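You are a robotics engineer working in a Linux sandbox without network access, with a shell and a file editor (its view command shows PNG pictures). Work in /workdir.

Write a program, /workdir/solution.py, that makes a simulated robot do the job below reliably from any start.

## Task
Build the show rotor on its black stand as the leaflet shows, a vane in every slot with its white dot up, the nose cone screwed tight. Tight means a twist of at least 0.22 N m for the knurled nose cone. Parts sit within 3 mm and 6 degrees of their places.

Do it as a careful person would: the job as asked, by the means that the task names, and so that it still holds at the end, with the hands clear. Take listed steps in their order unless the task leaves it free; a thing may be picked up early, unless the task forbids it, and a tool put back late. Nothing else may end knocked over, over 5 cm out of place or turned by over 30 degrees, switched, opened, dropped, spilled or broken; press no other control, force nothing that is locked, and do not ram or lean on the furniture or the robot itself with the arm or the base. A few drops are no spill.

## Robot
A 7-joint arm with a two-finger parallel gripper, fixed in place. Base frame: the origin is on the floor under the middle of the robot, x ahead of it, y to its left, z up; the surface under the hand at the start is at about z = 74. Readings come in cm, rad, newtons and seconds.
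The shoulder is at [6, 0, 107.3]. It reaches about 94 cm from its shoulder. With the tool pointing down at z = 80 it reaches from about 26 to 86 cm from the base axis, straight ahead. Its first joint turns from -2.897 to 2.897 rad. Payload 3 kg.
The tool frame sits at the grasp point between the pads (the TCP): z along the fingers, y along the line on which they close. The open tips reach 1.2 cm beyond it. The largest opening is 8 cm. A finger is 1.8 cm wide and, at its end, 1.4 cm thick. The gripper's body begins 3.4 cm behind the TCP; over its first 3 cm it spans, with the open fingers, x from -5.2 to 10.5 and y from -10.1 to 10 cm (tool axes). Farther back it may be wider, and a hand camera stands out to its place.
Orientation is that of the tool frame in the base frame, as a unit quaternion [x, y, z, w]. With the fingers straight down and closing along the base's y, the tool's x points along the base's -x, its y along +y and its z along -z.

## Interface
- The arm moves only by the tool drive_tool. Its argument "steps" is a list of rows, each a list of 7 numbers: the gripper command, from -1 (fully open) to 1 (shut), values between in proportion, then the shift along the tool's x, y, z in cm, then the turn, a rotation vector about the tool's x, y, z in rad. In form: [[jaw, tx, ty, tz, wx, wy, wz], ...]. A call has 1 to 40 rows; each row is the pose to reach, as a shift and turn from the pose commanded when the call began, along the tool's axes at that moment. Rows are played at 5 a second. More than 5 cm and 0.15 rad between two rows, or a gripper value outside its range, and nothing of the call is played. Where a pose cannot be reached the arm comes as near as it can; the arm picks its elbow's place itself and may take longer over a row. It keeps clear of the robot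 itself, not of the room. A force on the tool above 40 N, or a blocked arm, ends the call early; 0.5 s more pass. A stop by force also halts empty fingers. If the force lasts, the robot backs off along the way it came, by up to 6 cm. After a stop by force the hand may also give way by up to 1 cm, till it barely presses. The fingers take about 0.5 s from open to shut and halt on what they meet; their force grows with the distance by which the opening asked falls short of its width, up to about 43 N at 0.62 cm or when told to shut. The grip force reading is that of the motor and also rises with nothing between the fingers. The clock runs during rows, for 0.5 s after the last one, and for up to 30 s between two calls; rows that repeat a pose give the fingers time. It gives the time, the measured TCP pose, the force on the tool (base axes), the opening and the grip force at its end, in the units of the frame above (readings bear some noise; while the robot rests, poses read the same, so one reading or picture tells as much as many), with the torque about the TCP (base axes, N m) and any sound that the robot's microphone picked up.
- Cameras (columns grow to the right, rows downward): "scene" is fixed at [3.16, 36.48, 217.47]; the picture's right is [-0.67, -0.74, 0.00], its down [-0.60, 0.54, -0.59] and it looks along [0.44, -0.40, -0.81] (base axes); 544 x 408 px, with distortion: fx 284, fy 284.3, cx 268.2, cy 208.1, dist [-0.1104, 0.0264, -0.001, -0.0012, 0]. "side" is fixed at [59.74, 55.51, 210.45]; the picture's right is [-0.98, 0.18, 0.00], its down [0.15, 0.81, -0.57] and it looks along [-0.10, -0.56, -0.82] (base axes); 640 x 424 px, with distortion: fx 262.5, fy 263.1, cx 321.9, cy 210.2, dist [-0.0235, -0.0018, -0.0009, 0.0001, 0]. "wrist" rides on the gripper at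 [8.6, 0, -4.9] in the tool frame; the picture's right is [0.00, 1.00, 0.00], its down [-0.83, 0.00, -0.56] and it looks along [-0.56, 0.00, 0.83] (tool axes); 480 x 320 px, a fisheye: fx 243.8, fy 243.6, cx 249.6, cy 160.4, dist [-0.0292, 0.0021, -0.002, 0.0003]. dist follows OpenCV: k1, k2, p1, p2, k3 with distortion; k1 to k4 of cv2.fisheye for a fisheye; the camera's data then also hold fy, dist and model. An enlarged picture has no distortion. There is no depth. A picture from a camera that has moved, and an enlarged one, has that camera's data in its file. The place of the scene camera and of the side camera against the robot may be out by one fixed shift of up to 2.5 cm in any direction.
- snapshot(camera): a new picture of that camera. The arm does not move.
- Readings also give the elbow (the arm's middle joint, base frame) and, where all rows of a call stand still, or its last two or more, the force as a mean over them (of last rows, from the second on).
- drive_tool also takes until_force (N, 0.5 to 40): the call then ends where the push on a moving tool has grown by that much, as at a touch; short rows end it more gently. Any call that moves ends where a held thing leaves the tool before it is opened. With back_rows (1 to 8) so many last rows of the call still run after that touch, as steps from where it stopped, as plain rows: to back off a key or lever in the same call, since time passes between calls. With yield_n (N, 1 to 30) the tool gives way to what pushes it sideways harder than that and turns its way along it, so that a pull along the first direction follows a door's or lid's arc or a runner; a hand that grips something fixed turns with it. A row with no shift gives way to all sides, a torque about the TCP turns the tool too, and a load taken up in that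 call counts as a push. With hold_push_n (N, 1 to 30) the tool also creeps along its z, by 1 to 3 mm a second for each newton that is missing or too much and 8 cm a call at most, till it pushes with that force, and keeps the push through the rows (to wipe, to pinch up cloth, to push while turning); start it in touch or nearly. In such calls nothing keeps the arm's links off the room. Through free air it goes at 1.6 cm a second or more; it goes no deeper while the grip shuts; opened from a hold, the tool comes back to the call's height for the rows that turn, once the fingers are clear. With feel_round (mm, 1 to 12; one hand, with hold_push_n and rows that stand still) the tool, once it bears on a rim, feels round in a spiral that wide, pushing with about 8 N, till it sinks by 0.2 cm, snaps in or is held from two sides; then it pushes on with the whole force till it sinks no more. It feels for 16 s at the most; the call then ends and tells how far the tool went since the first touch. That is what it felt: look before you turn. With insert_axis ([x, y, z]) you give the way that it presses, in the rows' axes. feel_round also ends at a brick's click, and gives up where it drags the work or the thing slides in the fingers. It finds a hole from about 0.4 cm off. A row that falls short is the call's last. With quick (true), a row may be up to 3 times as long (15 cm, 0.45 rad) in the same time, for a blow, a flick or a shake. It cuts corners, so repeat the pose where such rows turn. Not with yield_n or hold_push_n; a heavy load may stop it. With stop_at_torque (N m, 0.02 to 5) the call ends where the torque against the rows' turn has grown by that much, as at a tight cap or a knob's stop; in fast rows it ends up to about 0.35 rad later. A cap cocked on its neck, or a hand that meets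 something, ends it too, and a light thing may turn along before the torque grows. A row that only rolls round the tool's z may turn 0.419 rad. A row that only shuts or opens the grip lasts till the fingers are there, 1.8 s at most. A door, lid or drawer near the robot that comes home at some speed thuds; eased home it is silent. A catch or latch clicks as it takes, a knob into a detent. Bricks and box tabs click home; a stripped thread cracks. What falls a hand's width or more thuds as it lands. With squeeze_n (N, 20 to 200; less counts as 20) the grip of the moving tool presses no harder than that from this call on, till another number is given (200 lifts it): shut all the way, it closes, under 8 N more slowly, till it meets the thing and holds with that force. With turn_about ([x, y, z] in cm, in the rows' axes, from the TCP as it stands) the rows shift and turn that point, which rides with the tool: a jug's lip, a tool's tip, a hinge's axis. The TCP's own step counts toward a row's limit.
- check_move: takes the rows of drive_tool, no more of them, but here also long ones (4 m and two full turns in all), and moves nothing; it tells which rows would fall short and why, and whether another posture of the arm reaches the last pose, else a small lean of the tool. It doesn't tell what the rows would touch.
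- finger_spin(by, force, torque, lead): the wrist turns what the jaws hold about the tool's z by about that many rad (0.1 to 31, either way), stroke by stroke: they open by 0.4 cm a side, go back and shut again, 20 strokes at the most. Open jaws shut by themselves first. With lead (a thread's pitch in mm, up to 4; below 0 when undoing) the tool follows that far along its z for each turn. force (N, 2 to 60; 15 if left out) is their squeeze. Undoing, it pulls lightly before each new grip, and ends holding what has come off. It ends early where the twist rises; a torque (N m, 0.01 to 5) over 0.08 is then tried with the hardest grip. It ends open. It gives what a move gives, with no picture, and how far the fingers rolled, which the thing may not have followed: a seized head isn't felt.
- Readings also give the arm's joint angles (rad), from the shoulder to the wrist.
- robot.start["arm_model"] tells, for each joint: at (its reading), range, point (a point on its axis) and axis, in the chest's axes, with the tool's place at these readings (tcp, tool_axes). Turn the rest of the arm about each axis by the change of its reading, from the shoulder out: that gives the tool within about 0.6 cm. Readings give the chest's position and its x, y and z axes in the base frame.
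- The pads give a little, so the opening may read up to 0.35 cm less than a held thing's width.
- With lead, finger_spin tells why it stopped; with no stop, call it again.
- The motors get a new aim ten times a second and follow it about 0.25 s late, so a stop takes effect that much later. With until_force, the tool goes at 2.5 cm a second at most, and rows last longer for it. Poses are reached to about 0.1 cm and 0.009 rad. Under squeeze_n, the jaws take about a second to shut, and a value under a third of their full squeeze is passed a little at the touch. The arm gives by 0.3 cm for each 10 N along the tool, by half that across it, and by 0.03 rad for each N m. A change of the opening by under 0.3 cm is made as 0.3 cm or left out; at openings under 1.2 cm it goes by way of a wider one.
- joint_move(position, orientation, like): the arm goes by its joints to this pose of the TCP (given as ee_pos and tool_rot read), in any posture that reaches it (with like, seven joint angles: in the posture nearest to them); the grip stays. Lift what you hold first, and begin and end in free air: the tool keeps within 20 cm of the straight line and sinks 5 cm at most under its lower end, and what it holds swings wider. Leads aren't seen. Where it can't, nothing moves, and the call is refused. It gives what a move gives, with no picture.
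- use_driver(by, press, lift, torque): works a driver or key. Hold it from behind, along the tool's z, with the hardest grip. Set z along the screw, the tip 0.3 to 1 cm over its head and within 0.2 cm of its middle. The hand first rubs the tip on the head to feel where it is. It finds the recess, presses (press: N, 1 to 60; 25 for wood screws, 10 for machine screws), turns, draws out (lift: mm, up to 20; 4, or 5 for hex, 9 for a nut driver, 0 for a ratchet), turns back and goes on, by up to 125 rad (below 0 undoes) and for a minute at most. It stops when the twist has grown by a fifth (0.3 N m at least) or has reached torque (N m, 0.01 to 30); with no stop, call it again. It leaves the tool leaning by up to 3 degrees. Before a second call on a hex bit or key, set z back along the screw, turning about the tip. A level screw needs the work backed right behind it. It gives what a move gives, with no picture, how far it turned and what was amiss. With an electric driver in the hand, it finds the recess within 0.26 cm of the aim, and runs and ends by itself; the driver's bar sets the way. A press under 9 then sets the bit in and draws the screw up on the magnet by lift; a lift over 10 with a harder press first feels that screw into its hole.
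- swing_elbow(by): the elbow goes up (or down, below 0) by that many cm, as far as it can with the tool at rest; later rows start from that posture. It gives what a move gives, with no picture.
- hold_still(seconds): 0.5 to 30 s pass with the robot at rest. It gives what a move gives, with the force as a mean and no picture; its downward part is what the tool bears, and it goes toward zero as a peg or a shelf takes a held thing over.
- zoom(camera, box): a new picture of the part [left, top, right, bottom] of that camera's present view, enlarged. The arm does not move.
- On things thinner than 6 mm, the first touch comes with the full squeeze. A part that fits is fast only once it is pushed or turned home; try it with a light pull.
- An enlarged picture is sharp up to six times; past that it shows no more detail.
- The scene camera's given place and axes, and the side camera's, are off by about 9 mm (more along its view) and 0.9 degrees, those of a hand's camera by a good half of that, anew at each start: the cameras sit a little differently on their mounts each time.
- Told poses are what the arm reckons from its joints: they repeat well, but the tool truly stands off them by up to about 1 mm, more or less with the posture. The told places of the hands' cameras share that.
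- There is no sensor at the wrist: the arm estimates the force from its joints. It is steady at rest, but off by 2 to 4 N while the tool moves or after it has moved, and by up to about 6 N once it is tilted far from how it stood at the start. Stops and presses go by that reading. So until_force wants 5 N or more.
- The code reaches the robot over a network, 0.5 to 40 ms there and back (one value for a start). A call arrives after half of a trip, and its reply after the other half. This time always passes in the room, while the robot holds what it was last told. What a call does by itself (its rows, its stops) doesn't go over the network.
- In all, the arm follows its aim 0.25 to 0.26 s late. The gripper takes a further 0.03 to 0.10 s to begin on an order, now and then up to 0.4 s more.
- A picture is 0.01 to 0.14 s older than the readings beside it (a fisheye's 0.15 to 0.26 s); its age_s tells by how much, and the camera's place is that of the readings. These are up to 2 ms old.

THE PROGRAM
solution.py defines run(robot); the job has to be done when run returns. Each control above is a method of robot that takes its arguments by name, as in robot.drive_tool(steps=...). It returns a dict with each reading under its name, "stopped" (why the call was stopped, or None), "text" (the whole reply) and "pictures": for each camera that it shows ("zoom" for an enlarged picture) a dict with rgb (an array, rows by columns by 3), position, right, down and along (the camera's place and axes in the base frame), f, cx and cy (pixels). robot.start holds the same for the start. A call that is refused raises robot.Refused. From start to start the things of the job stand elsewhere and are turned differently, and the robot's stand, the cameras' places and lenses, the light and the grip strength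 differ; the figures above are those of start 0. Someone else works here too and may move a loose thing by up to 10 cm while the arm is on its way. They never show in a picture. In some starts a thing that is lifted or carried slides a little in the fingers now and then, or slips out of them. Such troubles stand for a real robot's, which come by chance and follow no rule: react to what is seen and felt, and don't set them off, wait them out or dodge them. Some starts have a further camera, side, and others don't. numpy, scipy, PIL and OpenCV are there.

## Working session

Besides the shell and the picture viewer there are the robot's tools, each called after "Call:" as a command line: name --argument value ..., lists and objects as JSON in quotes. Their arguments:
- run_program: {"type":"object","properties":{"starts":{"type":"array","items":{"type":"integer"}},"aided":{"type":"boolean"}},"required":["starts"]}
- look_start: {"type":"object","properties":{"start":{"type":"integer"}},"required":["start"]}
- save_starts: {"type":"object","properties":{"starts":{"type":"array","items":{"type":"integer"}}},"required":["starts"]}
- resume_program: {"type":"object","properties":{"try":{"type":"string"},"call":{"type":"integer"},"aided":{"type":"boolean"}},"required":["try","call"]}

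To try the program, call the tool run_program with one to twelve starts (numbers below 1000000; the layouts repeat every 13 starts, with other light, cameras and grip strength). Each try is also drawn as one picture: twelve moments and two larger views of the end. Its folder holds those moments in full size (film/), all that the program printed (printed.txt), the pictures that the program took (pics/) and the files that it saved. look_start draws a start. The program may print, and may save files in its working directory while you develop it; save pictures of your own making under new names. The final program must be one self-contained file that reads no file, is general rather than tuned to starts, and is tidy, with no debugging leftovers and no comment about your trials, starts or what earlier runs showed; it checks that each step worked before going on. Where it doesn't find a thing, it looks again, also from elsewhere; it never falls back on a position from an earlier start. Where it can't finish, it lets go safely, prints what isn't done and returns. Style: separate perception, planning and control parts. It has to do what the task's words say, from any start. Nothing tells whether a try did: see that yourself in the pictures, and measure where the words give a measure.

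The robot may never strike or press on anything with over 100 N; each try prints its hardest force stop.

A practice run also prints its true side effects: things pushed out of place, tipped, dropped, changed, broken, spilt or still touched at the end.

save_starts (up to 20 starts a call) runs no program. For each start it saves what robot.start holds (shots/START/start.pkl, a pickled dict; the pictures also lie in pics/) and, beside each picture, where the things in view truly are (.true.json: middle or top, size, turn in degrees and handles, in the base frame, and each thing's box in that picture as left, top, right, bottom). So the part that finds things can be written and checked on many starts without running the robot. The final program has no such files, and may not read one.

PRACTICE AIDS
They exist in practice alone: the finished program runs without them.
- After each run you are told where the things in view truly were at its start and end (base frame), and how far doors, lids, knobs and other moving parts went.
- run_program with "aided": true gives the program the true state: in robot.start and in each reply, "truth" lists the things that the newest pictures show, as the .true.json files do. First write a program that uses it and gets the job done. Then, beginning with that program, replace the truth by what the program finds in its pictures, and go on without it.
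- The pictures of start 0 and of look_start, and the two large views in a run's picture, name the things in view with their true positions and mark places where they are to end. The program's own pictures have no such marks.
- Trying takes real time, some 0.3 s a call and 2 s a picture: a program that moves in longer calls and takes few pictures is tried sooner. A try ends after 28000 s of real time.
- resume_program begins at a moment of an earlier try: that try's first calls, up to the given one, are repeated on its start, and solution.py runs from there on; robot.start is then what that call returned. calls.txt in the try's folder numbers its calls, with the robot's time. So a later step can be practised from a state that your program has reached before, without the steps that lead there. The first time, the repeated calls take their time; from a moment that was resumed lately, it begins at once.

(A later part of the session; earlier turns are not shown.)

View /workdir/v.png

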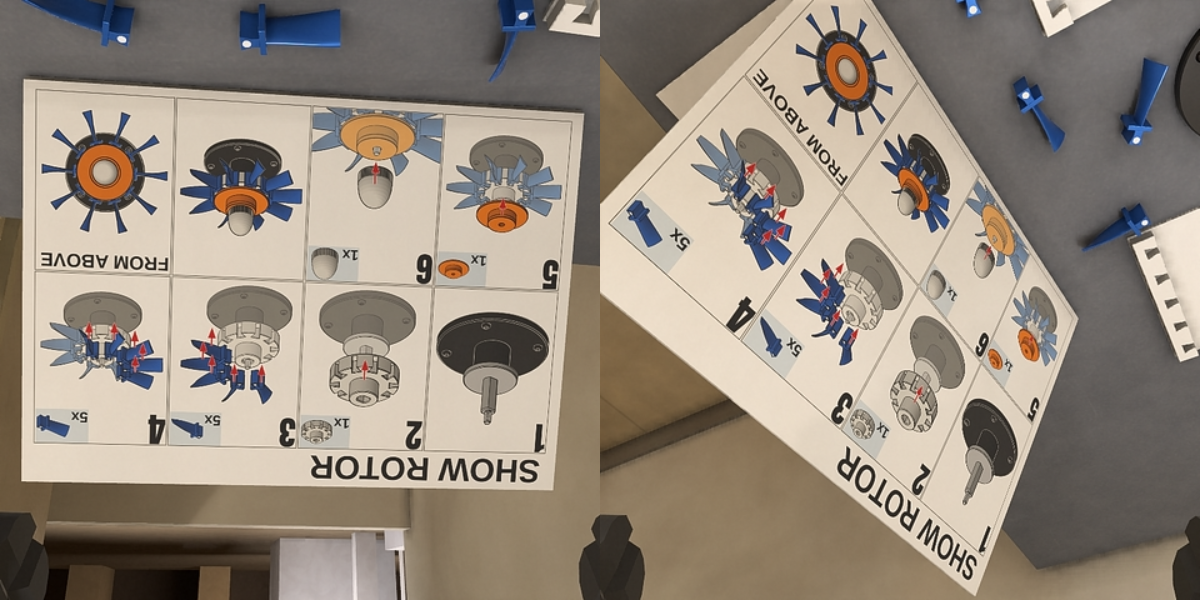

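Call:
run_program --starts '[54,55,56,57,58,59,60,61,62,63,64,65]'

```text
start 54: the program ran to its end; ended at 639 s after 378 calls; force stops 0; side effects: none; picture: runs/045_start54/film.png
truly, at the start (base frame, cm): slotted rotor disc middle [49.9, 44.5, 76.1], turned 106.0 degrees; locking plate middle [43.3, 10.9, 75.0], turned -177.0 degrees; rotor vane middle [54.4, 6.7, 75.2], turned -33.0 degrees; rotor vane middle [75.3, 47.5, 75.2], turned -109.0 degrees; rotor vane middle [67.0, 18.6, 75.2], turned 147.0 degrees; rotor vane middle [64.8, 51.4, 74.9], turned 143.0 degrees; rotor vane middle [56.6, 26.2, 75.2], turned -5.0 degrees; rotor vane middle [71.0, 10.0, 75.2], turned -90.0 degrees; rotor vane middle [54.3, -3.7, 75.2], turned 94.0 degrees; rotor vane middle [63.6, -23.9, 75.2], turned 83.0 degrees; rotor vane middle [63.3, -3.6, 75.5], turned 135.0 degrees; rotor vane middle [67.7, -12.5, 75.5], turned 64.0 degrees; knurled nose cone middle [46.7, -14.8, 76.1], turned -124.0 degrees; vane holder middle [64.5, 39.0, 74.7], turned -112.0 degrees
truly, at the end (base frame, cm): slotted rotor disc middle [57.5, 16.0, 81.1], turned 93.0 degrees; locking plate middle [57.5, 16.1, 82.8], turned -11.0 degrees; rotor vane middle [53.9, 10.6, 80.5], turned -124.0 degrees; rotor vane middle [63.6, 18.3, 80.5], turned 20.0 degrees; rotor vane middle [57.8, 9.5, 80.5], turned -88.0 degrees; rotor vane middle [63.8, 14.3, 80.5], turned -16.0 degrees; rotor vane middle [51.3, 13.7, 80.5], turned -160.0 degrees; rotor vane middle [57.2, 22.6, 80.5], turned 92.0 degrees; rotor vane middle [53.4, 21.2, 80.5], turned 128.0 degrees; rotor vane middle [61.1, 21.5, 80.5], turned 56.0 degrees; rotor vane middle [51.2, 17.8, 80.5], turned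 164.0 degrees; rotor vane middle [61.6, 10.9, 80.5], turned -52.0 degrees; knurled nose cone middle [57.5, 16.0, 85.9], turned 140.0 degrees; show rotor leaflet middle [87.5, 15.4, 87.3], turned -94.0 degrees; vane holder middle [67.7, -4.1, 74.7], turned -88.0 degrees; vane holder middle [64.5, 39.0, 74.7], turned -112.0 degrees
The rotor is built and its nose cone is tight.

start 55: the program ran to its end; ended at 717 s after 422 calls; force stops 1, the hardest at 40 N; side effects: none; picture: runs/045_start55/film.png
truly, at the start (base frame, cm): slotted rotor disc middle [41.6, 30.1, 76.1], turned 66.0 degrees; locking plate middle [48.0, -3.4, 75.0], turned 35.0 degrees; rotor vane middle [78.4, 49.5, 75.2], turned -74.0 degrees; rotor vane middle [66.5, 30.6, 75.6], turned 132.0 degrees; rotor vane middle [66.9, 36.0, 75.6], turned 180.0 degrees; rotor vane middle [57.6, 27.4, 75.2], turned 155.0 degrees; rotor vane middle [57.9, 44.5, 75.2], turned -52.0 degrees; rotor vane middle [67.7, 5.1, 75.2], turned 157.0 degrees; rotor vane middle [58.1, -10.8, 75.2], turned 87.0 degrees; rotor vane middle [68.1, 16.9, 75.2], turned -55.0 degrees; rotor vane middle [81.0, -10.3, 75.2], turned -9.0 degrees; rotor vane middle [49.2, -15.1, 75.2], turned -1.0 degrees; knurled nose cone middle [69.5, -22.5, 76.1], turned 17.0 degrees; vane holder middle [67.4, 36.0, 74.7], turned -90.0 degrees
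truly, at the end (base frame, cm): slotted rotor disc middle [57.5, 16.0, 81.1], turned 90.0 degrees; locking plate middle [57.5, 16.1, 82.8], turned 28.0 degrees; rotor vane middle [61.4, 21.3, 80.5], turned 53.0 degrees; rotor vane middle [51.2, 18.1, 80.5], turned 162.0 degrees; rotor vane middle [53.6, 10.7, 80.5], turned -126.0 degrees; rotor vane middle [57.5, 22.6, 80.5], turned 90.0 degrees; rotor vane middle [61.3, 10.7, 80.5], turned -55.0 degrees; rotor vane middle [53.7, 21.4, 80.5], turned 126.0 degrees; rotor vane middle [57.4, 9.5, 80.5], turned -90.0 degrees; rotor vane middle [51.2, 14.1, 80.5], turned -163.0 degrees; rotor vane middle [63.7, 18.0, 80.5], turned 18.0 degrees; rotor vane middle [63.7, 14.0, 80.5], turned -18.0 degrees; knurled nose cone middle [57.5, 16.0, 85.9], turned -87.0 degrees; show rotor leaflet middle [88.4, 15.5, 87.3], turned -90.0 degrees; vane holder middle [67.5, -5.9, 74.7], turned -90.0 degrees; vane holder middle [67.7, 38.0, 74.7], turned -85.0 degrees
Setback: the arm did not arrive (stopped in row 5: the held thing left the tool).
Setback: the arm did not arrive (stopped in row 4: the force on the tool passed its limit at 40 N (the readings are from after the stop)).
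The rotor is built and its nose cone is tight.

start 56: the program ran to its end; ended at 680 s after 387 calls; force stops 3, the hardest at 40 N; side effects: none; picture: runs/045_start56/film.png
truly, at the start (base frame, cm): slotted rotor disc middle [49.8, 55.3, 76.1], turned 172.0 degrees; locking plate middle [55.8, 35.1, 75.0], turned -88.0 degrees; rotor vane middle [74.4, 39.2, 75.2], turned 80.0 degrees; rotor vane middle [74.7, 25.6, 75.2], turned -112.0 degrees; rotor vane middle [75.5, 55.9, 75.2], turned 66.0 degrees; rotor vane middle [65.2, 36.8, 75.6], turned -52.0 degrees; rotor vane middle [63.4, 24.6, 75.2], turned 129.0 degrees; rotor vane middle [73.6, 1.4, 75.2], turned -137.0 degrees; rotor vane middle [66.5, -15.4, 75.2], turned -101.0 degrees; rotor vane middle [55.2, 0.7, 75.2], turned -57.0 degrees; rotor vane middle [60.9, -5.0, 75.4], turned 100.0 degrees; rotor vane middle [75.1, 10.9, 75.2], turned -87.0 degrees; knurled nose cone middle [47.5, 22.1, 76.1], turned -129.0 degrees
truly, at the end (base frame, cm): slotted rotor disc middle [57.5, 21.0, 81.1], turned 91.0 degrees; locking plate middle [57.5, 20.9, 82.8], turned 99.0 degrees; rotor vane middle [57.4, 27.5, 80.5], turned 92.0 degrees; rotor vane middle [57.7, 14.4, 80.5], turned -88.0 degrees; rotor vane middle [53.8, 15.5, 80.5], turned -124.0 degrees; rotor vane middle [61.5, 15.8, 80.5], turned -52.0 degrees; rotor vane middle [61.3, 26.4, 80.5], turned 55.0 degrees; rotor vane middle [53.5, 26.2, 80.5], turned 128.0 degrees; rotor vane middle [51.3, 18.8, 80.5], turned -161.0 degrees; rotor vane middle [63.7, 23.1, 80.5], turned 20.0 degrees; rotor vane middle [51.2, 22.9, 80.5], turned 163.0 degrees; rotor vane middle [63.8, 19.1, 80.5], turned -16.0 degrees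; knurled nose cone middle [57.5, 21.0, 85.9], turned -18.0 degrees; vane holder middle [65.9, 2.4, 74.7], turned -92.0 degrees; vane holder middle [66.1, 41.4, 74.7], turned -90.0 degrees; show rotor leaflet middle [88.5, 22.2, 87.3], turned -91.0 degrees
The rotor is built and its nose cone is tight.

start 57: the program ran to its end; ended at 666 s after 389 calls; force stops 0; side effects: none; picture: runs/045_start57/film.png
truly, at the start (base frame, cm): slotted rotor disc middle [35.7, 22.9, 76.1], turned -97.0 degrees; locking plate middle [48.1, -1.0, 75.0], turned 118.0 degrees; rotor vane middle [72.1, 24.9, 75.2], turned 12.0 degrees; rotor vane middle [58.1, 50.4, 75.2], turned 0.0 degrees; rotor vane middle [73.8, 10.6, 75.2], turned 99.0 degrees; rotor vane middle [44.9, 11.4, 75.2], turned -180.0 degrees; rotor vane middle [59.1, 60.7, 75.2], turned 35.0 degrees; rotor vane middle [63.3, -20.8, 75.2], turned -166.0 degrees; rotor vane middle [57.6, -12.4, 75.2], turned 0.0 degrees; rotor vane middle [74.7, -2.7, 75.2], turned -100.0 degrees; rotor vane middle [66.2, 13.7, 75.2], turned -124.0 degrees; rotor vane middle [72.0, -19.7, 75.2], turned -34.0 degrees; knurled nose cone middle [46.1, -11.6, 76.1], turned -172.0 degrees
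truly, at the end (base frame, cm): slotted rotor disc middle [57.5, 16.0, 81.1], turned -89.0 degrees; locking plate middle [57.5, 16.0, 82.8], turned 134.0 degrees; rotor vane middle [51.3, 18.0, 80.5], turned 163.0 degrees; rotor vane middle [61.4, 10.7, 80.5], turned -53.0 degrees; rotor vane middle [53.6, 21.3, 80.5], turned 127.0 degrees; rotor vane middle [57.5, 22.6, 80.5], turned 91.0 degrees; rotor vane middle [61.4, 21.3, 80.5], turned 54.0 degrees; rotor vane middle [63.8, 14.0, 80.5], turned -17.0 degrees; rotor vane middle [57.6, 9.5, 80.5], turned -89.0 degrees; rotor vane middle [53.7, 10.7, 80.5], turned -126.0 degrees; rotor vane middle [51.3, 13.9, 80.5], turned -161.0 degrees; rotor vane middle [63.7, 18.1, 80.5], turned 19.0 degrees; knurled nose cone middle [57.5, 16.0, 85.9], turned 119.0 degrees; vane holder middle [67.4, 36.0, 74.7], turned -90.0 degrees; vane holder middle [67.4, -4.0, 74.7], turned -90.0 degrees; show rotor leaflet middle [90.0, 13.9, 87.3], turned -86.0 degrees
The rotor is built and its nose cone is tight.

start 58: the program ran to its end; ended at 629 s after 349 calls; force stops 0; side effects: none; picture: runs/045_start58/film.png
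truly, at the start (base frame, cm): slotted rotor disc middle [53.2, 42.8, 76.1], turned -134.0 degrees; locking plate middle [46.6, 7.5, 75.0], turned -115.0 degrees; rotor vane middle [67.5, 48.8, 75.2], turned -125.0 degrees; rotor vane middle [81.7, 43.1, 75.2], turned 65.0 degrees; rotor vane middle [67.9, 18.3, 75.2], turned 16.0 degrees; rotor vane middle [53.9, 29.7, 75.2], turned -171.0 degrees; rotor vane middle [66.0, 27.7, 75.6], turned 179.0 degrees; rotor vane middle [46.2, 23.2, 75.2], turned 51.0 degrees; rotor vane middle [33.1, 7.8, 75.2], turned -179.0 degrees; rotor vane middle [55.4, -13.4, 75.2], turned -42.0 degrees; rotor vane middle [44.2, -22.9, 75.2], turned -53.0 degrees; rotor vane middle [68.8, 10.4, 75.2], turned -52.0 degrees; knurled nose cone middle [41.8, -13.0, 76.1], turned -11.0 degrees; vane holder middle [66.6, 34.8, 74.7], turned -91.0 degrees
truly, at the end (base frame, cm): slotted rotor disc middle [57.5, 16.0, 81.1], turned -91.0 degrees; locking plate middle [57.5, 16.0, 82.8], turned -150.0 degrees; rotor vane middle [63.7, 13.8, 80.5], turned -19.0 degrees; rotor vane middle [63.8, 17.9, 80.5], turned 17.0 degrees; rotor vane middle [51.2, 14.1, 80.5], turned -163.0 degrees; rotor vane middle [51.3, 18.2, 80.5], turned 161.0 degrees; rotor vane middle [53.5, 10.8, 80.5], turned -127.0 degrees; rotor vane middle [53.8, 21.4, 80.5], turned 125.0 degrees; rotor vane middle [57.3, 9.4, 80.5], turned -91.0 degrees; rotor vane middle [61.2, 10.6, 80.5], turned -55.0 degrees; rotor vane middle [61.5, 21.2, 80.5], turned 53.0 degrees; rotor vane middle [57.6, 22.6, 80.5], turned 89.0 degrees; knurled nose cone middle [57.5, 16.0, 85.9], turned -113.0 degrees; show rotor leaflet middle [85.4, 9.5, 87.3], turned -91.0 degrees; vane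 holder middle [66.6, 34.9, 74.7], turned -91.0 degrees; vane holder middle [67.4, -4.0, 74.7], turned -90.0 degrees
The rotor is built and its nose cone is tight.

start 59: the program ran to its end; ended at 594 s after 338 calls; force stops 1, the hardest at 40 N; side effects: none; picture: runs/045_start59/film.png
truly, at the start (base frame, cm): slotted rotor disc middle [55.6, -6.3, 76.1], turned -94.0 degrees; locking plate middle [63.6, -59.1, 75.0], turned 3.0 degrees; rotor vane middle [78.3, 16.4, 75.2], turned -161.0 degrees; rotor vane middle [84.5, 8.8, 75.2], turned 93.0 degrees; rotor vane middle [73.4, -21.5, 75.2], turned -33.0 degrees; rotor vane middle [53.2, -17.2, 75.2], turned -57.0 degrees; rotor vane middle [71.9, -6.2, 75.6], turned 180.0 degrees; rotor vane middle [55.1, -29.2, 75.2], turned 15.0 degrees; rotor vane middle [65.8, -35.2, 75.2], turned -85.0 degrees; rotor vane middle [48.4, -38.3, 75.2], turned 134.0 degrees; rotor vane middle [57.3, -36.4, 75.2], turned 71.0 degrees; rotor vane middle [79.1, -34.5, 75.2], turned -81.0 degrees; knurled nose cone middle [48.4, -52.3, 76.1], turned 145.0 degrees; vane holder middle [72.4, -39.0, 74.7], turned -90.0 degrees
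truly, at the end (base frame, cm): slotted rotor disc middle [62.5, -19.0, 81.1], turned -90.0 degrees; locking plate middle [62.5, -19.0, 82.8], turned -88.0 degrees; rotor vane middle [66.4, -13.7, 80.5], turned 54.0 degrees; rotor vane middle [68.8, -17.0, 80.5], turned 18.0 degrees; rotor vane middle [62.5, -12.4, 80.5], turned 90.0 degrees; rotor vane middle [62.5, -25.5, 80.5], turned -90.0 degrees; rotor vane middle [56.3, -16.9, 80.5], turned 162.0 degrees; rotor vane middle [58.7, -13.6, 80.5], turned 126.0 degrees; rotor vane middle [56.2, -21.0, 80.5], turned -162.0 degrees; rotor vane middle [68.7, -21.0, 80.5], turned -18.0 degrees; rotor vane middle [58.6, -24.3, 80.5], turned -126.0 degrees; rotor vane middle [66.3, -24.3, 80.5], turned -54.0 degrees; knurled nose cone middle [62.5, -19.0, 85.9], turned 13.0 degrees; vane holder middle [72.4, -39.0, 74.7], turned -90.0 degrees; vane holder middle [72.3, 1.1, 74.7], turned -89.0 degrees; show rotor leaflet middle [93.2, -18.8, 87.3], turned -93.0 degrees
The rotor is built and its nose cone is tight.

start 60: the program ran to its end; ended at 607 s after 349 calls; force stops 0; side effects: none; picture: runs/045_start60/film.png
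truly, at the start (base frame, cm): slotted rotor disc middle [79.8, 7.5, 76.1], turned 90.0 degrees; locking plate middle [50.5, -7.0, 75.0], turned 100.0 degrees; rotor vane middle [56.5, 12.6, 75.2], turned -18.0 degrees; rotor vane middle [75.5, 39.5, 75.6], turned 84.0 degrees; rotor vane middle [82.1, 17.6, 75.2], turned -135.0 degrees; rotor vane middle [52.4, 22.7, 75.2], turned 11.0 degrees; rotor vane middle [66.3, 16.6, 75.2], turned -60.0 degrees; rotor vane middle [81.6, -30.4, 75.2], turned 1.0 degrees; rotor vane middle [70.6, -0.7, 75.2], turned 45.0 degrees; rotor vane middle [58.0, -30.4, 75.2], turned 41.0 degrees; rotor vane middle [76.5, -16.7, 75.6], turned 92.0 degrees; rotor vane middle [62.2, -7.9, 75.2], turned 98.0 degrees; knurled nose cone middle [70.3, -16.1, 76.1], turned -143.0 degrees
truly, at the end (base frame, cm): slotted rotor disc middle [67.5, 6.0, 81.1], turned 92.0 degrees; locking plate middle [67.5, 6.0, 82.8], turned 119.0 degrees; rotor vane middle [67.2, 12.6, 80.5], turned 92.0 degrees; rotor vane middle [73.8, 4.3, 80.5], turned -16.0 degrees; rotor vane middle [61.2, 7.8, 80.5], turned 164.0 degrees; rotor vane middle [61.3, 3.7, 80.5], turned -160.0 degrees; rotor vane middle [71.6, 0.9, 80.5], turned -52.0 degrees; rotor vane middle [71.1, 11.5, 80.5], turned 56.0 degrees; rotor vane middle [63.9, 0.6, 80.5], turned -124.0 degrees; rotor vane middle [73.7, 8.3, 80.5], turned 20.0 degrees; rotor vane middle [67.8, -0.5, 80.5], turned -88.0 degrees; rotor vane middle [63.4, 11.2, 80.5], turned 128.0 degrees; knurled nose cone middle [67.5, 6.0, 85.9], turned 68.0 degrees; vane holder middle [79.8, -14.8, 74.7], turned -92.0 degrees; show rotor leaflet middle [98.4, -1.7, 87.3], turned -92.0 degrees; vane holder middle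 [75.8, 31.8, 74.7], turned -99.0 degrees
The rotor is built and its nose cone is tight.

start 61: the program ran to its end; ended at 600 s after 342 calls; force stops 0; side effects: none; picture: runs/045_start61/film.png
truly, at the start (base frame, cm): slotted rotor disc middle [52.0, 22.0, 76.1], turned 12.0 degrees; locking plate middle [62.3, -40.2, 75.0], turned 69.0 degrees; rotor vane middle [82.7, 21.5, 75.2], turned -77.0 degrees; rotor vane middle [63.3, 30.2, 75.2], turned -32.0 degrees; rotor vane middle [68.7, 7.4, 75.2], turned -11.0 degrees; rotor vane middle [61.6, 21.8, 75.2], turned -112.0 degrees; rotor vane middle [57.6, 7.2, 75.2], turned 42.0 degrees; rotor vane middle [60.9, -15.2, 75.2], turned -135.0 degrees; rotor vane middle [57.7, -26.4, 75.2], turned 72.0 degrees; rotor vane middle [44.2, -26.0, 75.2], turned -107.0 degrees; rotor vane middle [69.2, -13.9, 75.4], turned 135.0 degrees; rotor vane middle [73.0, -34.5, 75.2], turned -166.0 degrees; knurled nose cone middle [71.4, -1.6, 76.1], turned -68.0 degrees
truly, at the end (base frame, cm): slotted rotor disc middle [62.5, 1.0, 81.1], turned -90.0 degrees; locking plate middle [62.6, 1.0, 82.8], turned 96.0 degrees; rotor vane middle [58.7, 6.4, 80.5], turned 126.0 degrees; rotor vane middle [56.3, 3.1, 80.5], turned 162.0 degrees; rotor vane middle [66.4, 6.3, 80.5], turned 54.0 degrees; rotor vane middle [68.8, 3.0, 80.5], turned 18.0 degrees; rotor vane middle [68.8, -1.0, 80.5], turned -18.0 degrees; rotor vane middle [62.5, -5.5, 80.5], turned -90.0 degrees; rotor vane middle [62.5, 7.6, 80.5], turned 90.0 degrees; rotor vane middle [56.3, -1.0, 80.5], turned -162.0 degrees; rotor vane middle [66.4, -4.3, 80.5], turned -54.0 degrees; rotor vane middle [58.7, -4.3, 80.5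], turned -126.0 degrees; knurled nose cone middle [62.5, 1.0, 85.9], turned 26.0 degrees; vane holder middle [74.1, -17.9, 74.7], turned -100.0 degrees; vane holder middle [72.4, 21.0, 74.7], turned -90.0 degrees; show rotor leaflet middle [93.9, -8.3, 87.3], turned -94.0 degrees
The rotor is built and its nose cone is tight.

start 62: the program ran to its end; ended at 753 s after 448 calls; force stops 0; side effects: none; picture: runs/045_start62/film.png
truly, at the start (base frame, cm): slotted rotor disc middle [35.3, 48.1, 76.1], turned 148.0 degrees; locking plate middle [49.5, 28.7, 75.0], turned -25.0 degrees; rotor vane middle [46.8, 72.0, 74.9], turned 124.0 degrees; rotor vane middle [58.9, 57.7, 75.2], turned 161.0 degrees; rotor vane middle [44.7, 52.2, 75.2], turned -36.0 degrees; rotor vane middle [35.1, 81.7, 75.2], turned 112.0 degrees; rotor vane middle [24.0, 50.1, 75.2], turned -113.0 degrees; rotor vane middle [82.8, 27.5, 75.2], turned -74.0 degrees; rotor vane middle [73.6, 25.7, 75.2], turned -149.0 degrees; rotor vane middle [63.2, 49.9, 75.3], turned 58.0 degrees; rotor vane middle [84.7, 41.3, 75.2], turned 75.0 degrees; rotor vane middle [60.6, 19.5, 75.2], turned -145.0 degrees; knurled nose cone middle [66.7, 29.4, 76.1], turned -99.0 degrees
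truly, at the end (base frame, cm): slotted rotor disc middle [50.5, 44.9, 81.1], turned 135.0 degrees; locking plate middle [50.5, 45.0, 82.8], turned -114.0 degrees; rotor vane middle [51.6, 38.4, 80.5], turned -81.0 degrees; rotor vane middle [44.7, 41.9, 80.5], turned -153.0 degrees; rotor vane middle [44.0, 46.0, 80.5], turned 171.0 degrees; rotor vane middle [49.5, 51.4, 80.5], turned 99.0 degrees; rotor vane middle [47.6, 39.1, 80.5], turned -117.0 degrees; rotor vane middle [53.5, 50.8, 80.5], turned 63.0 degrees; rotor vane middle [57.0, 43.9, 80.5], turned -9.0 degrees; rotor vane middle [45.9, 49.6, 80.5], turned 135.0 degrees; rotor vane middle [56.4, 47.9, 80.5], turned 27.0 degrees; rotor vane middle [55.2, 40.3, 80.5], turned -45.0 degrees; knurled nose cone middle [50.5, 44.9, 85.9], turned 151.0 degrees; vane holder middle [69.0, 39.9, 74.7], turned -45.0 degrees; vane holder middle [43.5, 65.6, 74.7], turned -43.0 degrees; show rotor leaflet middle [71.3, 66.5, 87.3], turned -45.0 degrees
The rotor is built and its nose cone is tight.

start 63: the program ran to its end; ended at 582 s after 329 calls; force stops 0; side effects: none; picture: runs/045_start63/film.png
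truly, at the start (base frame, cm): slotted rotor disc middle [52.7, 44.3, 76.1], turned 176.0 degrees; locking plate middle [43.3, 8.3, 75.0], turned 13.0 degrees; rotor vane middle [69.7, 21.3, 75.2], turned 108.0 degrees; rotor vane middle [76.8, 50.5, 75.2], turned 63.0 degrees; rotor vane middle [65.0, 50.1, 75.2], turned 33.0 degrees; rotor vane middle [51.9, 23.3, 75.2], turned -19.0 degrees; rotor vane middle [50.9, 30.2, 75.2], turned 138.0 degrees; rotor vane middle [57.5, -6.8, 75.2], turned 4.0 degrees; rotor vane middle [49.8, -19.6, 75.2], turned -112.0 degrees; rotor vane middle [70.7, -21.3, 75.2], turned 161.0 degrees; rotor vane middle [44.7, -1.9, 75.2], turned 8.0 degrees; rotor vane middle [79.3, -5.8, 75.2], turned 63.0 degrees; knurled nose cone middle [46.4, -9.6, 76.1], turned -166.0 degrees; vane holder middle [67.4, -4.0, 74.7], turned -90.0 degrees
truly, at the end (base frame, cm): slotted rotor disc middle [57.5, 16.0, 81.1], turned 91.0 degrees; locking plate middle [57.6, 16.0, 82.8], turned 41.0 degrees; rotor vane middle [57.6, 9.4, 80.5], turned -89.0 degrees; rotor vane middle [53.7, 10.7, 80.5], turned -125.0 degrees; rotor vane middle [53.6, 21.3, 80.5], turned 127.0 degrees; rotor vane middle [63.8, 14.1, 80.5], turned -17.0 degrees; rotor vane middle [61.4, 10.8, 80.5], turned -53.0 degrees; rotor vane middle [61.3, 21.4, 80.5], turned 55.0 degrees; rotor vane middle [51.2, 18.0, 80.5], turned 163.0 degrees; rotor vane middle [51.3, 13.9, 80.5], turned -161.0 degrees; rotor vane middle [63.7, 18.1, 80.5], turned 19.0 degrees; rotor vane middle [57.4, 22.6, 80.5], turned 91.0 degrees; knurled nose cone middle [57.5, 16.0, 85.9], turned 66.0 degrees; vane holder middle [67.4, -4.0, 74.7], turned -90.0 degrees; vane holder middle [67.4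, 36.0, 74.7], turned -90.0 degrees; show rotor leaflet middle [88.2, 20.4, 87.3], turned -93.0 degrees
The rotor is built and its nose cone is tight.

start 64: the program ran to its end; ended at 741 s after 409 calls; force stops 0; side effects: none; picture: runs/045_start64/film.png
truly, at the start (base frame, cm): slotted rotor disc middle [55.2, 54.1, 76.1], turned 148.0 degrees; locking plate middle [45.4, 0.6, 75.0], turned 23.0 degrees; rotor vane middle [78.2, 28.8, 75.2], turned -36.0 degrees; rotor vane middle [47.5, 35.5, 75.2], turned 117.0 degrees; rotor vane middle [60.7, 37.0, 75.2], turned -132.0 degrees; rotor vane middle [70.8, 21.7, 75.2], turned -3.0 degrees; rotor vane middle [58.1, 17.5, 75.2], turned -35.0 degrees; rotor vane middle [48.0, 19.0, 75.2], turned -121.0 degrees; rotor vane middle [70.0, 28.7, 75.2], turned -106.0 degrees; rotor vane middle [80.2, 15.3, 75.2], turned -86.0 degrees; rotor vane middle [67.0, 0.9, 75.3], turned 104.0 degrees; rotor vane middle [71.0, -11.9, 75.2], turned 131.0 degrees; knurled nose cone middle [80.9, -1.8, 76.1], turned 86.0 degrees
truly, at the end (base frame, cm): slotted rotor disc middle [62.5, 26.0, 81.1], turned 93.0 degrees; locking plate middle [62.5, 26.1, 82.8], turned 44.0 degrees; rotor vane middle [58.4, 31.1, 80.5], turned 129.0 degrees; rotor vane middle [56.4, 23.7, 80.5], turned -159.0 degrees; rotor vane middle [62.2, 32.6, 80.5], turned 93.0 degrees; rotor vane middle [66.7, 20.9, 80.5], turned -51.0 degrees; rotor vane middle [68.6, 28.4, 80.5], turned 21.0 degrees; rotor vane middle [56.2, 27.7, 80.5], turned 165.0 degrees; rotor vane middle [62.8, 19.5, 80.5], turned -87.0 degrees; rotor vane middle [58.9, 20.5, 80.5], turned -123.0 degrees; rotor vane middle [68.8, 24.3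, 80.5], turned -15.0 degrees; rotor vane middle [66.1, 31.5, 80.5], turned 57.0 degrees; knurled nose cone middle [62.5, 26.0, 85.9], turned 14.0 degrees; vane holder middle [72.5, 6.0, 74.7], turned -90.0 degrees; vane holder middle [72.4, 46.0, 74.7], turned -90.0 degrees; show rotor leaflet middle [95.8, 23.7, 87.3], turned -90.0 degrees
The rotor is built and its nose cone is tight.

start 65: the program ran to its end; ended at 987 s after 584 calls; force stops 0; side effects: none; picture: runs/045_start65/film.png
truly, at the start (base frame, cm): slotted rotor disc middle [52.8, 42.8, 76.1], turned 79.0 degrees; locking plate middle [46.1, 1.4, 75.0], turned 176.0 degrees; rotor vane middle [55.4, 51.0, 75.2], turned -1.0 degrees; rotor vane middle [76.4, 50.9, 75.2], turned -6.0 degrees; rotor vane middle [62.2, 22.0, 75.2], turned 161.0 degrees; rotor vane middle [59.0, 31.3, 75.2], turned -36.0 degrees; rotor vane middle [34.6, 23.0, 75.2], turned 130.0 degrees; rotor vane middle [54.0, 24.2, 75.2], turned -154.0 degrees; rotor vane middle [64.8, 10.5, 75.2], turned -146.0 degrees; rotor vane middle [58.3, -12.1, 75.2], turned -147.0 degrees; rotor vane middle [56.4, -4.0, 75.2], turned -26.0 degrees; rotor vane middle [45.0, 12.2, 75.2], turned 133.0 degrees; knurled nose cone middle [87.6, -8.5, 76.1], turned 46.0 degrees; vane holder middle [67.4, -4.0, 74.7], turned -90.0 degrees; show rotor leaflet middle [85.5, 20.6, 87.3], turned -91.0 degrees; vane holder middle [67.4, 36.0, 74.7], turned -90.0 degrees
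truly, at the end (base frame, cm): slotted rotor disc middle [57.5, 16.0, 81.1], turned 90.0 degrees; locking plate middle [57.5, 16.0, 82.8], turned 175.0 degrees; rotor vane middle [63.8, 18.0, 80.5], turned 18.0 degrees; rotor vane middle [61.4, 21.3, 80.5], turned 54.0 degrees; rotor vane middle [51.2, 14.0, 80.5], turned -162.0 degrees; rotor vane middle [53.7, 21.4, 80.5], turned 126.0 degrees; rotor vane middle [53.6, 10.8, 80.5], turned -126.0 degrees; rotor vane middle [61.3, 10.7, 80.5], turned -54.0 degrees; rotor vane middle [57.5, 9.5, 80.5], turned -90.0 degrees; rotor vane middle [63.7, 14.0, 80.5], turned -18.0 degrees; rotor vane middle [51.3, 18.1, 80.5], turned 162.0 degrees; rotor vane middle [57.5, 22.6, 80.5], turned 90.0 degrees; knurled nose cone middle [57.5, 16.0, 85.9], turned 11.0 degrees; show rotor leaflet middle [85.5, 20.6, 87.3], turned -91.0 degrees; vane holder middle [67.4, -4.0, 74.7], turned -90.0 degrees; vane holder middle [67.4, 36.0, 74.7], turned -90.0 degrees
Setback: the arm did not arrive (the held thing left the tool).
Setback: the fingers hold no vane.
Setback: the arm did not arrive (stopped in row 5: the held thing left the tool).
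The rotor is built and its nose cone is tight.
```

```bash
cd /workdir; cp solution.py solution_045.py; ls runs/045_start56; ls runs/045_start56/film; head -5 runs/045_start56/calls.txt | cut -c1-300; for s in 55 56 59; do echo == $s; grep -n -i "limit\|40 N" runs/045_start$s/calls.txt | cut -c1-330; done
```

```text
calls.txt
film
film.png
pics
printed.txt
solution.py
00_0s.png
01_25s.png
02_62s.png
03_92s.png
04_124s.png
05_157s.png
06_196s.png
07_244s.png
08_310s.png
09_410s.png
10_507s.png
11_680s.png
1 2.0 s joint_move
2 2.0 s zoom
3 2.1 s zoom
4 5.5 s joint_move
5 5.5 s zoom
== 55
== 56
== 59
```

View /workdir/runs/045_start55/film.png

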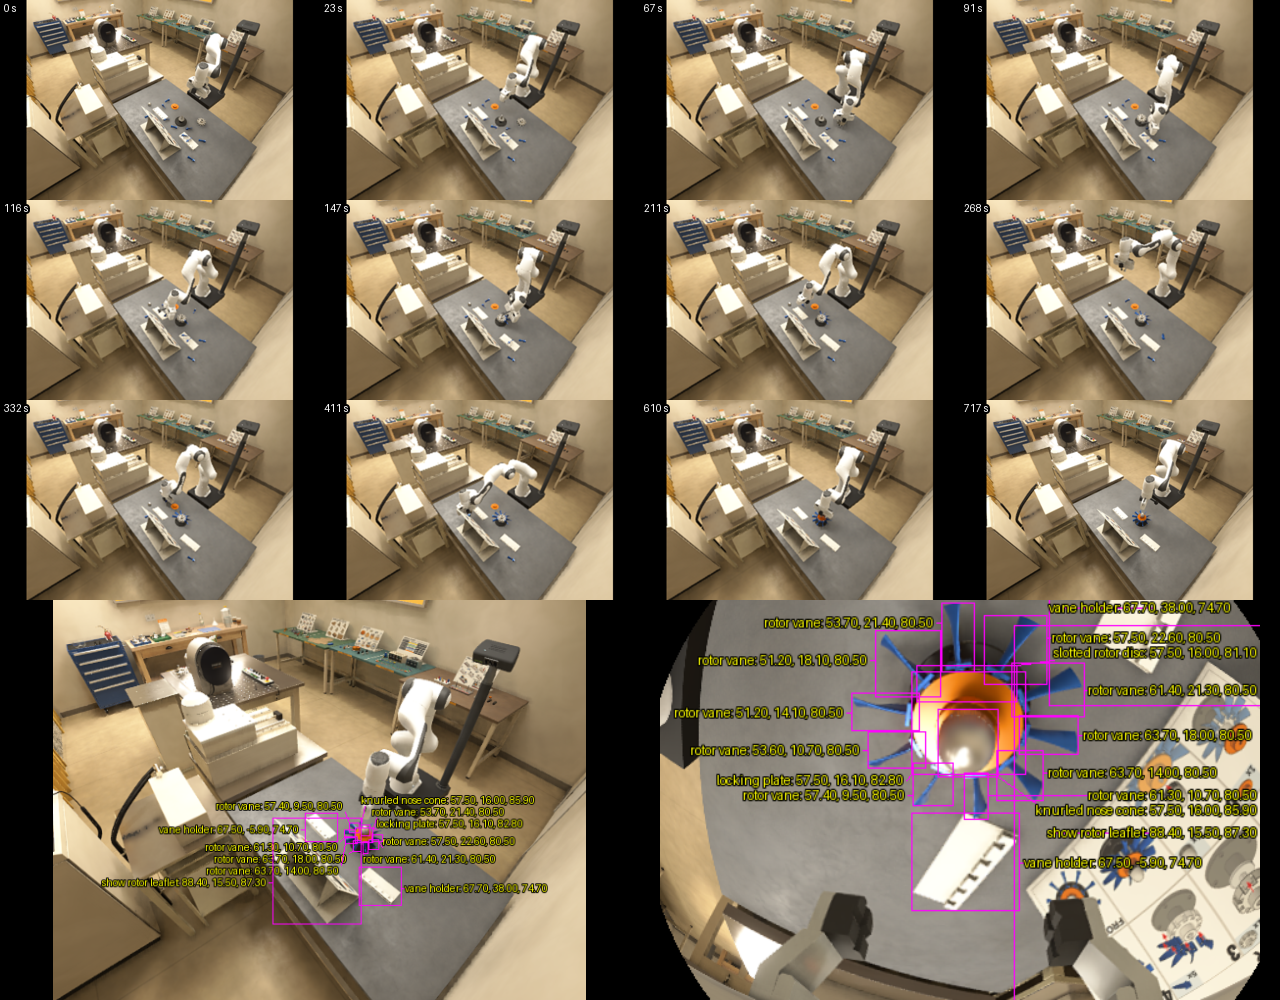

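```bash
cd /workdir; cut -d' ' -f4- runs/045_start55/calls.txt | sort | uniq -c; ls runs/045_start55/pics | wc -l; ls runs/045_start55/pics | head -8; sed -n 60,215p runs/045_start55/calls.txt | awk '{printf "%s:%s:%s ", $1,$2,substr($4,1,1)}'; cat dev/hooks.py | head -70
```

```text
    182 drive_tool
      3 finger_spin
    105 joint_move
    131 zoom
268
000_scene.json
000_scene.png
000_side.json
000_side.png
000_wrist.json
000_wrist.png
002_zoom.json
002_zoom.png
60:89.8:d 61:91.1:d 62:92.6:d 63:92.6:z 64:93.8:j 65:95.3:j 66:96.1:j 67:96.1:z 68:97.8:d 69:97.8:z 70:100.7:d 71:100.7:z 72:101.9:d 73:103.4:d 74:103.4:z 75:105.2:d 76:107.8:j 77:108.6:j 78:108.6:z 79:110.2:d 80:111.3:d 81:113.7:d 82:115.0:d 83:116.5:d 84:116.5:z 85:117.8:j 86:119.8:j 87:120.6:j 88:120.6:z 89:122.3:d 90:122.3:z 91:125.0:d 92:125.0:z 93:126.5:d 94:128.0:d 95:128.0:z 96:130.3:d 97:131.8:j 98:131.8:z 99:132.0:z 100:133.8:d 101:136.1:d 102:137.5:d 103:139.0:d 104:139.0:z 105:140.2:j 106:141.9:j 107:142.7:j 108:142.8:z 109:144.4:d 110:144.4:z 111:147.4:d 112:147.4:z 113:149.0:d 114:150.5:d 115:150.5:z 116:151.8:d 117:155.1:j 118:155.1:z 119:156.6:d 120:158.9:d 121:160.2:d 122:161.7:d 123:161.7:z 124:162.8:j 125:167.4:j 126:168.2:j 127:168.2:z 128:169.9:d 129:169.9:z 130:172.7:d 131:172.7:z 132:174.2:d 133:175.7:d 134:175.7:z 135:177.3:d 136:179.5:j 137:179.5:z 138:181.7:d 139:184.0:d 140:185.3:d 141:186.8:d 142:186.8:z 143:188.0:j 144:194.7:j 145:196.2:j 146:196.2:z 147:197.9:d 148:197.9:z 149:201.0:d 150:201.0:z 151:202.3:d 152:203.8:d 153:203.8:z 154:205.2:d 155:208.1:j 156:210.8:j 157:210.9:z 158:213.3:d 159:215.6:d 160:216.9:d 161:218.5:d 162:218.5:z 163:219.5:j 164:224.0:j 165:224.7:j 166:224.8:z 167:226.5:d 168:226.5:z 169:229.5:d 170:229.5:z 171:231.4:d 172:232.9:d 173:233.0:z 174:234.4:d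 175:236.4:j 176:237.2:j 177:237.2:z 178:238.6:d 179:240.9:d 180:242.2:d 181:243.7:d 182:244.8:d 183:246.1:d 184:248.7:j 185:248.7:z 186:252.1:j 187:252.1:z 188:256.1:j 189:256.1:z 190:257.9:j 191:258.0:z 192:260.3:j 193:260.3:z 194:264.3:j 195:264.3:z 196:268.3:j 197:268.3:z 198:270.0:j 199:270.0:z 200:270.1:z 201:271.8:j 202:271.8:z 203:278.3:d 204:282.8:j 205:282.8:z 206:284.1:d 207:286.4:d 208:287.7:d 209:289.2:d 210:289.2:z 211:293.9:j 212:293.9:z 213:296.5:d 214:297.9:d 215:299.4:d 

import pickle, time, sys, traceback
np.set_printoptions(precision=3,suppress=True,linewidth=170)
LOG=[]; FITS=[]; SCENES=[]; TAG=['']
def show(T): return ' '.join(['%.2f'%v for v in T[:3,3]]+['%.1f'%v for v in np.degrees(Rotation.from_matrix(T[:3,:3]).as_euler('xyz'))])
SHORT={STAND:'stand',DISC:'disc',VANE:'vane',PLATE:'plate',CONE:'cone',HOLDER:'holder',LEAFLET:'leaflet'}
_vi=View.__init__
def _view(self,picture,lens,place,width):
    _vi(self,picture,lens,place,width); self.no=len(LOG); pic=dict(picture); pic['rgb']=cv2.imencode('.png',pic['rgb'])[1]
    LOG.append(dict(pic=pic,place=np.array(place),width=width,tag=TAG[0])); SCENES.append([(SHORT[t.shape],t.pose.copy(),'r' if t in JOB[0].scene.rotor else 'h' if t is JOB[0].held else 'l') for t in JOB[0].scene.things])
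View.__init__=_view
JOB=[None]; _ji=Job.__init__
def _job(self,robot): _ji(self,robot); JOB[0]=self
Job.__init__=_job
OUT=open('dev.txt','w')
def say(m): OUT.write(f"[{JOB[0].arm.reply.get('t',0):.0f}] {m}\n"); OUT.flush()
def _wrap(cls,name,fmt,pre=None):
    f=getattr(cls,name)
    def g(self,*a,**k):
        if pre:
            m=pre(self,a,k)
            if m: say(m)
        r=f(self,*a,**k); m=fmt and fmt(self,r,a,k)
        if m: say(m)
        return r
    setattr(cls,name,g)
_fit=fit
def fit(shape,views,guess,freedom,slacks,others=()):
    r=_fit(shape,views,guess,freedom,slacks,others); FITS.append((SHORT[shape],[v.no for v in views],guess,r[0],r[1],freedom)); return r
def last(name):
    s=[f[4] for f in FITS if f[0]==name and f[1]==[len(LOG)-1]]
    return '' if not s else '%.2f'%s[0] if len(s)==1 else '%.2f>%.2f(%d)'%(s[0],max(s),len(s))
def tag(t):
    def pre(s,a,k): TAG[0]=t
    return pre
_si=Setback.__init__
def _setback(self,*a): _si(self,*a); say(f'!! #{len(LOG)-1} {a[0]} <{" ".join(f.name for f in traceback.extract_stack()[-5:-1] if f.name!="g")}> '+(last(SHORT[JOB[0].held.shape]) if JOB[0].held else ''))
Setback.__init__=_setback
_wrap(Job,'overview',None,tag('survey')); _wrap(Job,'calibrate',lambda s,r,a,k:'cal '+show(s.scene.stand.pose),tag('cal'))
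_wrap(Job,'find_stand',None,tag('first')); _wrap(Job,'pick',None,tag('pick'))
_wrap(Job,'survey',lambda s,r,a,k:f'survey #{len(LOG)-1} '+' '.join(f'{SHORT[t.shape][0]}({t.middle[0]:.0f},{t.middle[1]:.0f})' for t in s.scene.loose+s.scene.furniture))
_so=sits_on
def sits_on(seat,shape,view,others):
    r=_so(seat,shape,view,others); say(f' #{view.no} MOUNTED {len(others)} '+('yes' if r is not None else 'NO')+f' sup {last(SHORT[shape])}'); return r
_wrap(Arm,'screw',lambda s,r,a,k:f'  screw {s.reply["stopped"]} rolled {s.reply.get("fingers rolled")} z {s.tool[2,3]} {[k for k in s.reply if "sound" in k or "hear" in k]}')
_wrap(Job,'set_down',None,lambda s,a,k:' set down')
_wrap(Job,'plan_grasp',lambda s,r,a,k:(r is None and f'  no grasp {SHORT[a[0].shape]} {show(a[0].pose)}') or (len(a)>2 and r.cost>1.5 and f'  grasp cost {r.cost:.1f}'))
_sw=Arm.swing
def _swing(self,goal,joints):
    try: return _sw(self,goal,joints)
    except self.robot.Refused as e: say(f'  REFUSED {str(e)[:150]} from {self.joints.round(2)} to {joints.round(2)}'); raise
Arm.swing=_swing
_wrap(Scene,'inspect',lambda s,r,a,k:f' #{a[1].no} inspect {SHORT[a[0].shape]} {r} {show(a[0].pose)} sup {last(SHORT[a[0].shape])}')
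_wrap(Job,'check_grip',lambda s,r,a,k:f' #{r.no} grip {show(inverse(s.grip)@spin(X,np.pi))} w {s.arm.width} sup {last(SHORT[s.held.shape])} z {s.held.pose[2,3]-s.scene.table:.2f}')
_wrap(Job,'line_up',lambda s,r,a,k:f'  lined up: base {FITS[-1][4]:.2f} corr {difference(r[0],s.arm.aim).round(2)} q {s.arm.joints.round(1)}')
_wrap(Arm,'line',lambda s,r,a,k:(not r) and f'  line {str(s.reply["stopped"])[:50]} off {difference(s.tool,a[-1]).round(2)} F {s.force} T {s.reply["torque"]} q {s.joints.round(2)}')
_wrap(Arm,'swing',lambda s,r,a,k:(not r) and f'  swing {s.reply["stopped"]} off {difference(s.tool,a[0]).round(2)} q {s.joints.round(2)} like {a[1].round(2)}')
_run=run
def run(robot):
    try: _run(robot)
    finally:
        job=JOB[0]
        pickle.dump(dict(log=LOG,fits=FITS,scenes=SCENES,mount=job.lens.mount,cast=job.lens.cast,table=job.scene.table,start={k:v for k,v in robot.start.items() if k!='pictures'},things=[(SHORT[t.shape],t.pose) for t in job.scene.things]),open('log.pkl','wb'))
```

```bash
cd /workdir; cat > dev/dots.py <<'E'
import sys,glob,cv2,numpy as np
ims=[]
for d in sorted(glob.glob(f'/workdir/runs/{sys.argv[1]}_start*')):
    calls=[l.split() for l in open(d+'/calls.txt')]
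    fs=sorted(glob.glob(d+'/pics/*_zoom.png')); best=None
    for k,f in enumerate(fs):
        im=cv2.imread(f); s=cv2.resize(im,(80,80)).astype(int); b,g,r=s[20:60,20:60].transpose(2,0,1)
        orange=((r>g+35)&(g>b+25)&(r>2*b)).mean()
        B=((s[...,0]>s[...,2]+25)).mean()
        if orange<.02 and B>.07 and k>len(fs)*.6: best=f
        if orange>.25 and B>.05 and k>len(fs)*.8 and best: break
    im=cv2.resize(cv2.imread(best),(400,400),interpolation=cv2.INTER_AREA); cv2.putText(im,d.split('start')[1]+' #'+best.split('/')[-1][:3],(4,20),0,.7,(0,255,255),2); ims.append(im)
ims+=[np.zeros_like(ims[0])]*(-len(ims)%4)
cv2.imwrite('/workdir/v.png',np.vstack([np.hstack(ims[i:i+4]) for i in range(0,len(ims),4)]))
E
python3 dev/dots.py 045
```

```text
(no output)
```

View /workdir/v.png

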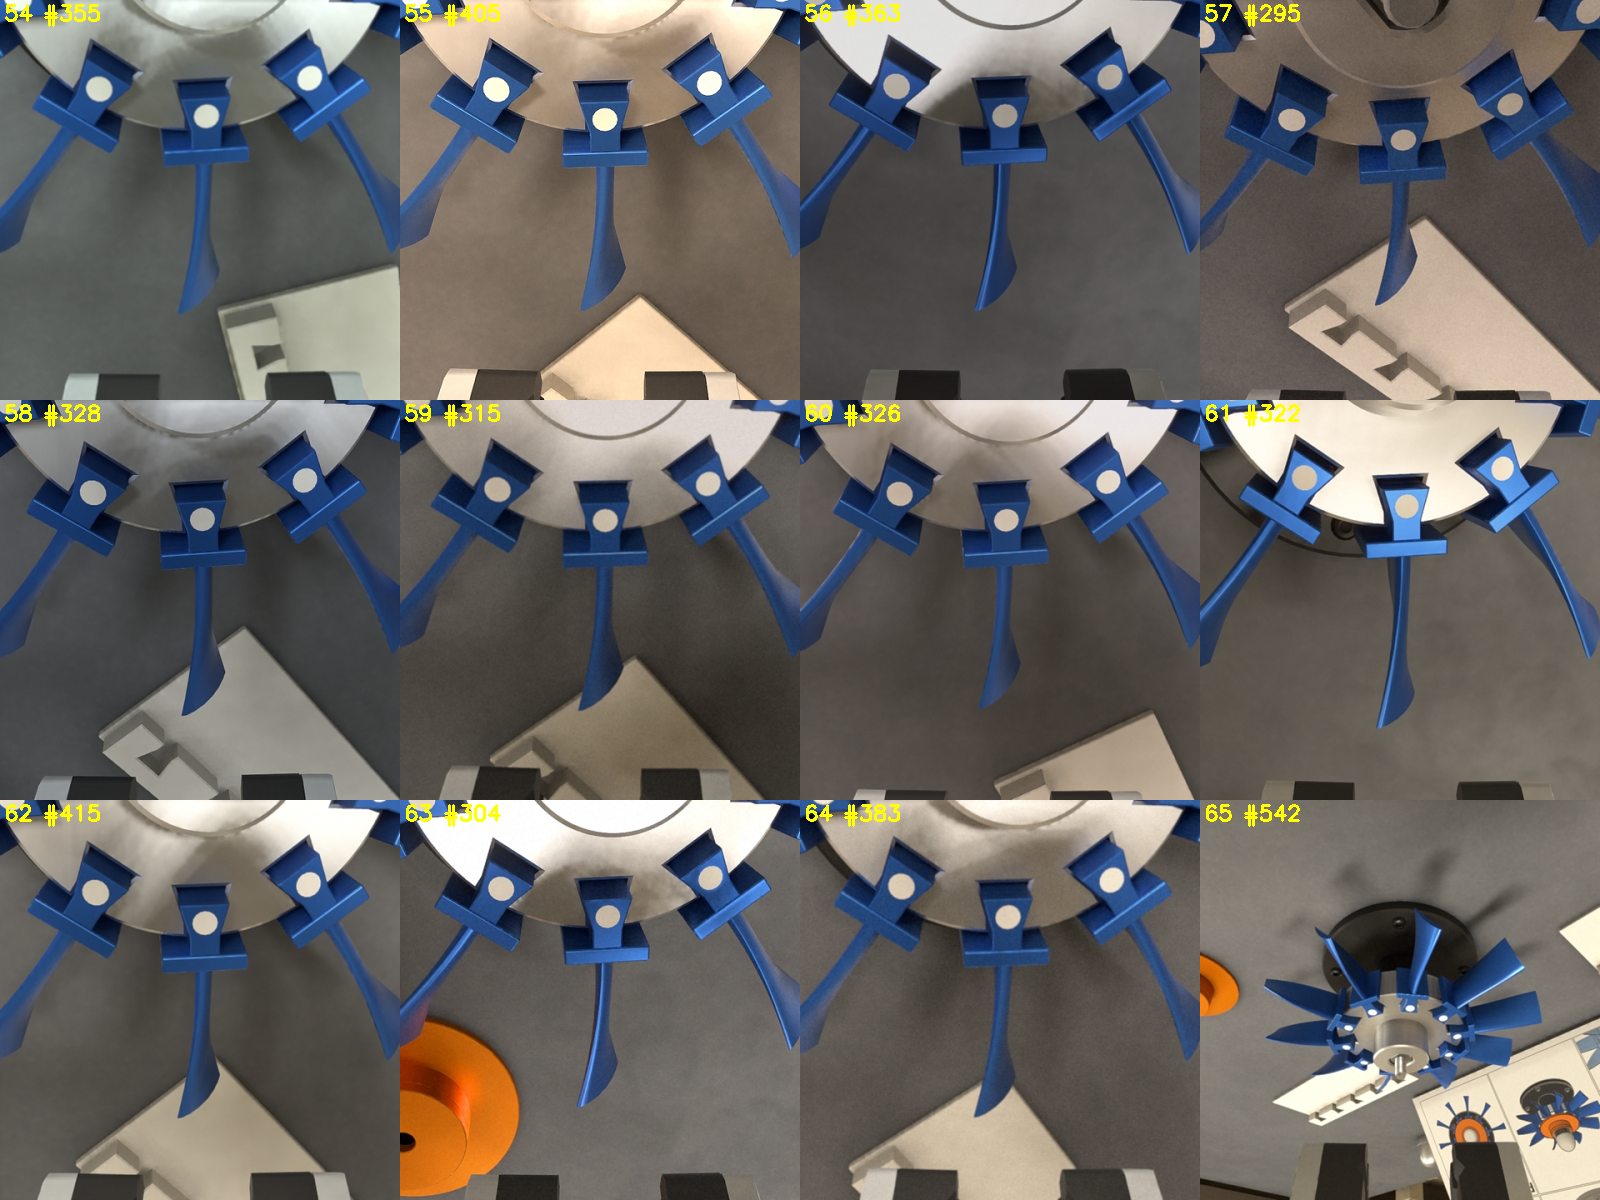

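```bash
cd /workdir; cat > dev/dots.py <<'E'
import sys,glob,cv2,numpy as np,re
rows=[]
for d in sorted(glob.glob(f'/workdir/runs/{sys.argv[1]}_start*')):
    calls=[l.split() for l in open(d+'/calls.txt')]; seq=''.join(c[3][0] for c in calls); row=[]
    for m in re.finditer('(?<=zdzdd)z',seq):
        im=cv2.imread(f'{d}/pics/{int(calls[m.start()][0]):03d}_zoom.png'); im=cv2.resize(im,(400,400),interpolation=cv2.INTER_AREA)[60:190,135:265]
        s=im.astype(int)
        if (s[...,0]>s[...,2]+20).mean()>.12: row.append(cv2.resize(im,(84,84),interpolation=cv2.INTER_AREA))
    print(d.split('start')[1],len(row),end='; ')
    lab=np.zeros((84,50,3),np.uint8); cv2.putText(lab,d.split('start')[1],(2,50),0,.6,(0,255,255),2)
    rows.append(np.hstack([lab]+(row+[np.zeros((84,84,3),np.uint8)]*12)[:12]))
cv2.imwrite('/workdir/v.png',np.vstack(rows))
E
python3 dev/dots.py 045
```

```text
[ WARN:0@0.015] global loadsave.cpp:275 findDecoder imread_('/workdir/runs/045_start54/pics/082_zoom.png'): can't open/read file: check file path/integrity
Traceback (most recent call last):
  File "/workdir/dev/dots.py", line 6, in <module>
    im=cv2.imread(f'{d}/pics/{int(calls[m.start()][0]):03d}_zoom.png'); im=cv2.resize(im,(400,400),interpolation=cv2.INTER_AREA)[60:190,135:265]
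                                                                           ~~~~~~~~~~^^^^^^^^^^^^^^^^^^^^^^^^^^^^^^^^^^^^^^^^^^^
cv2.error: OpenCV(4.12.0) /io/opencv/modules/imgproc/src/resize.cpp:4208: error: (-215:Assertion failed) !ssize.empty() in function 'resize'
```

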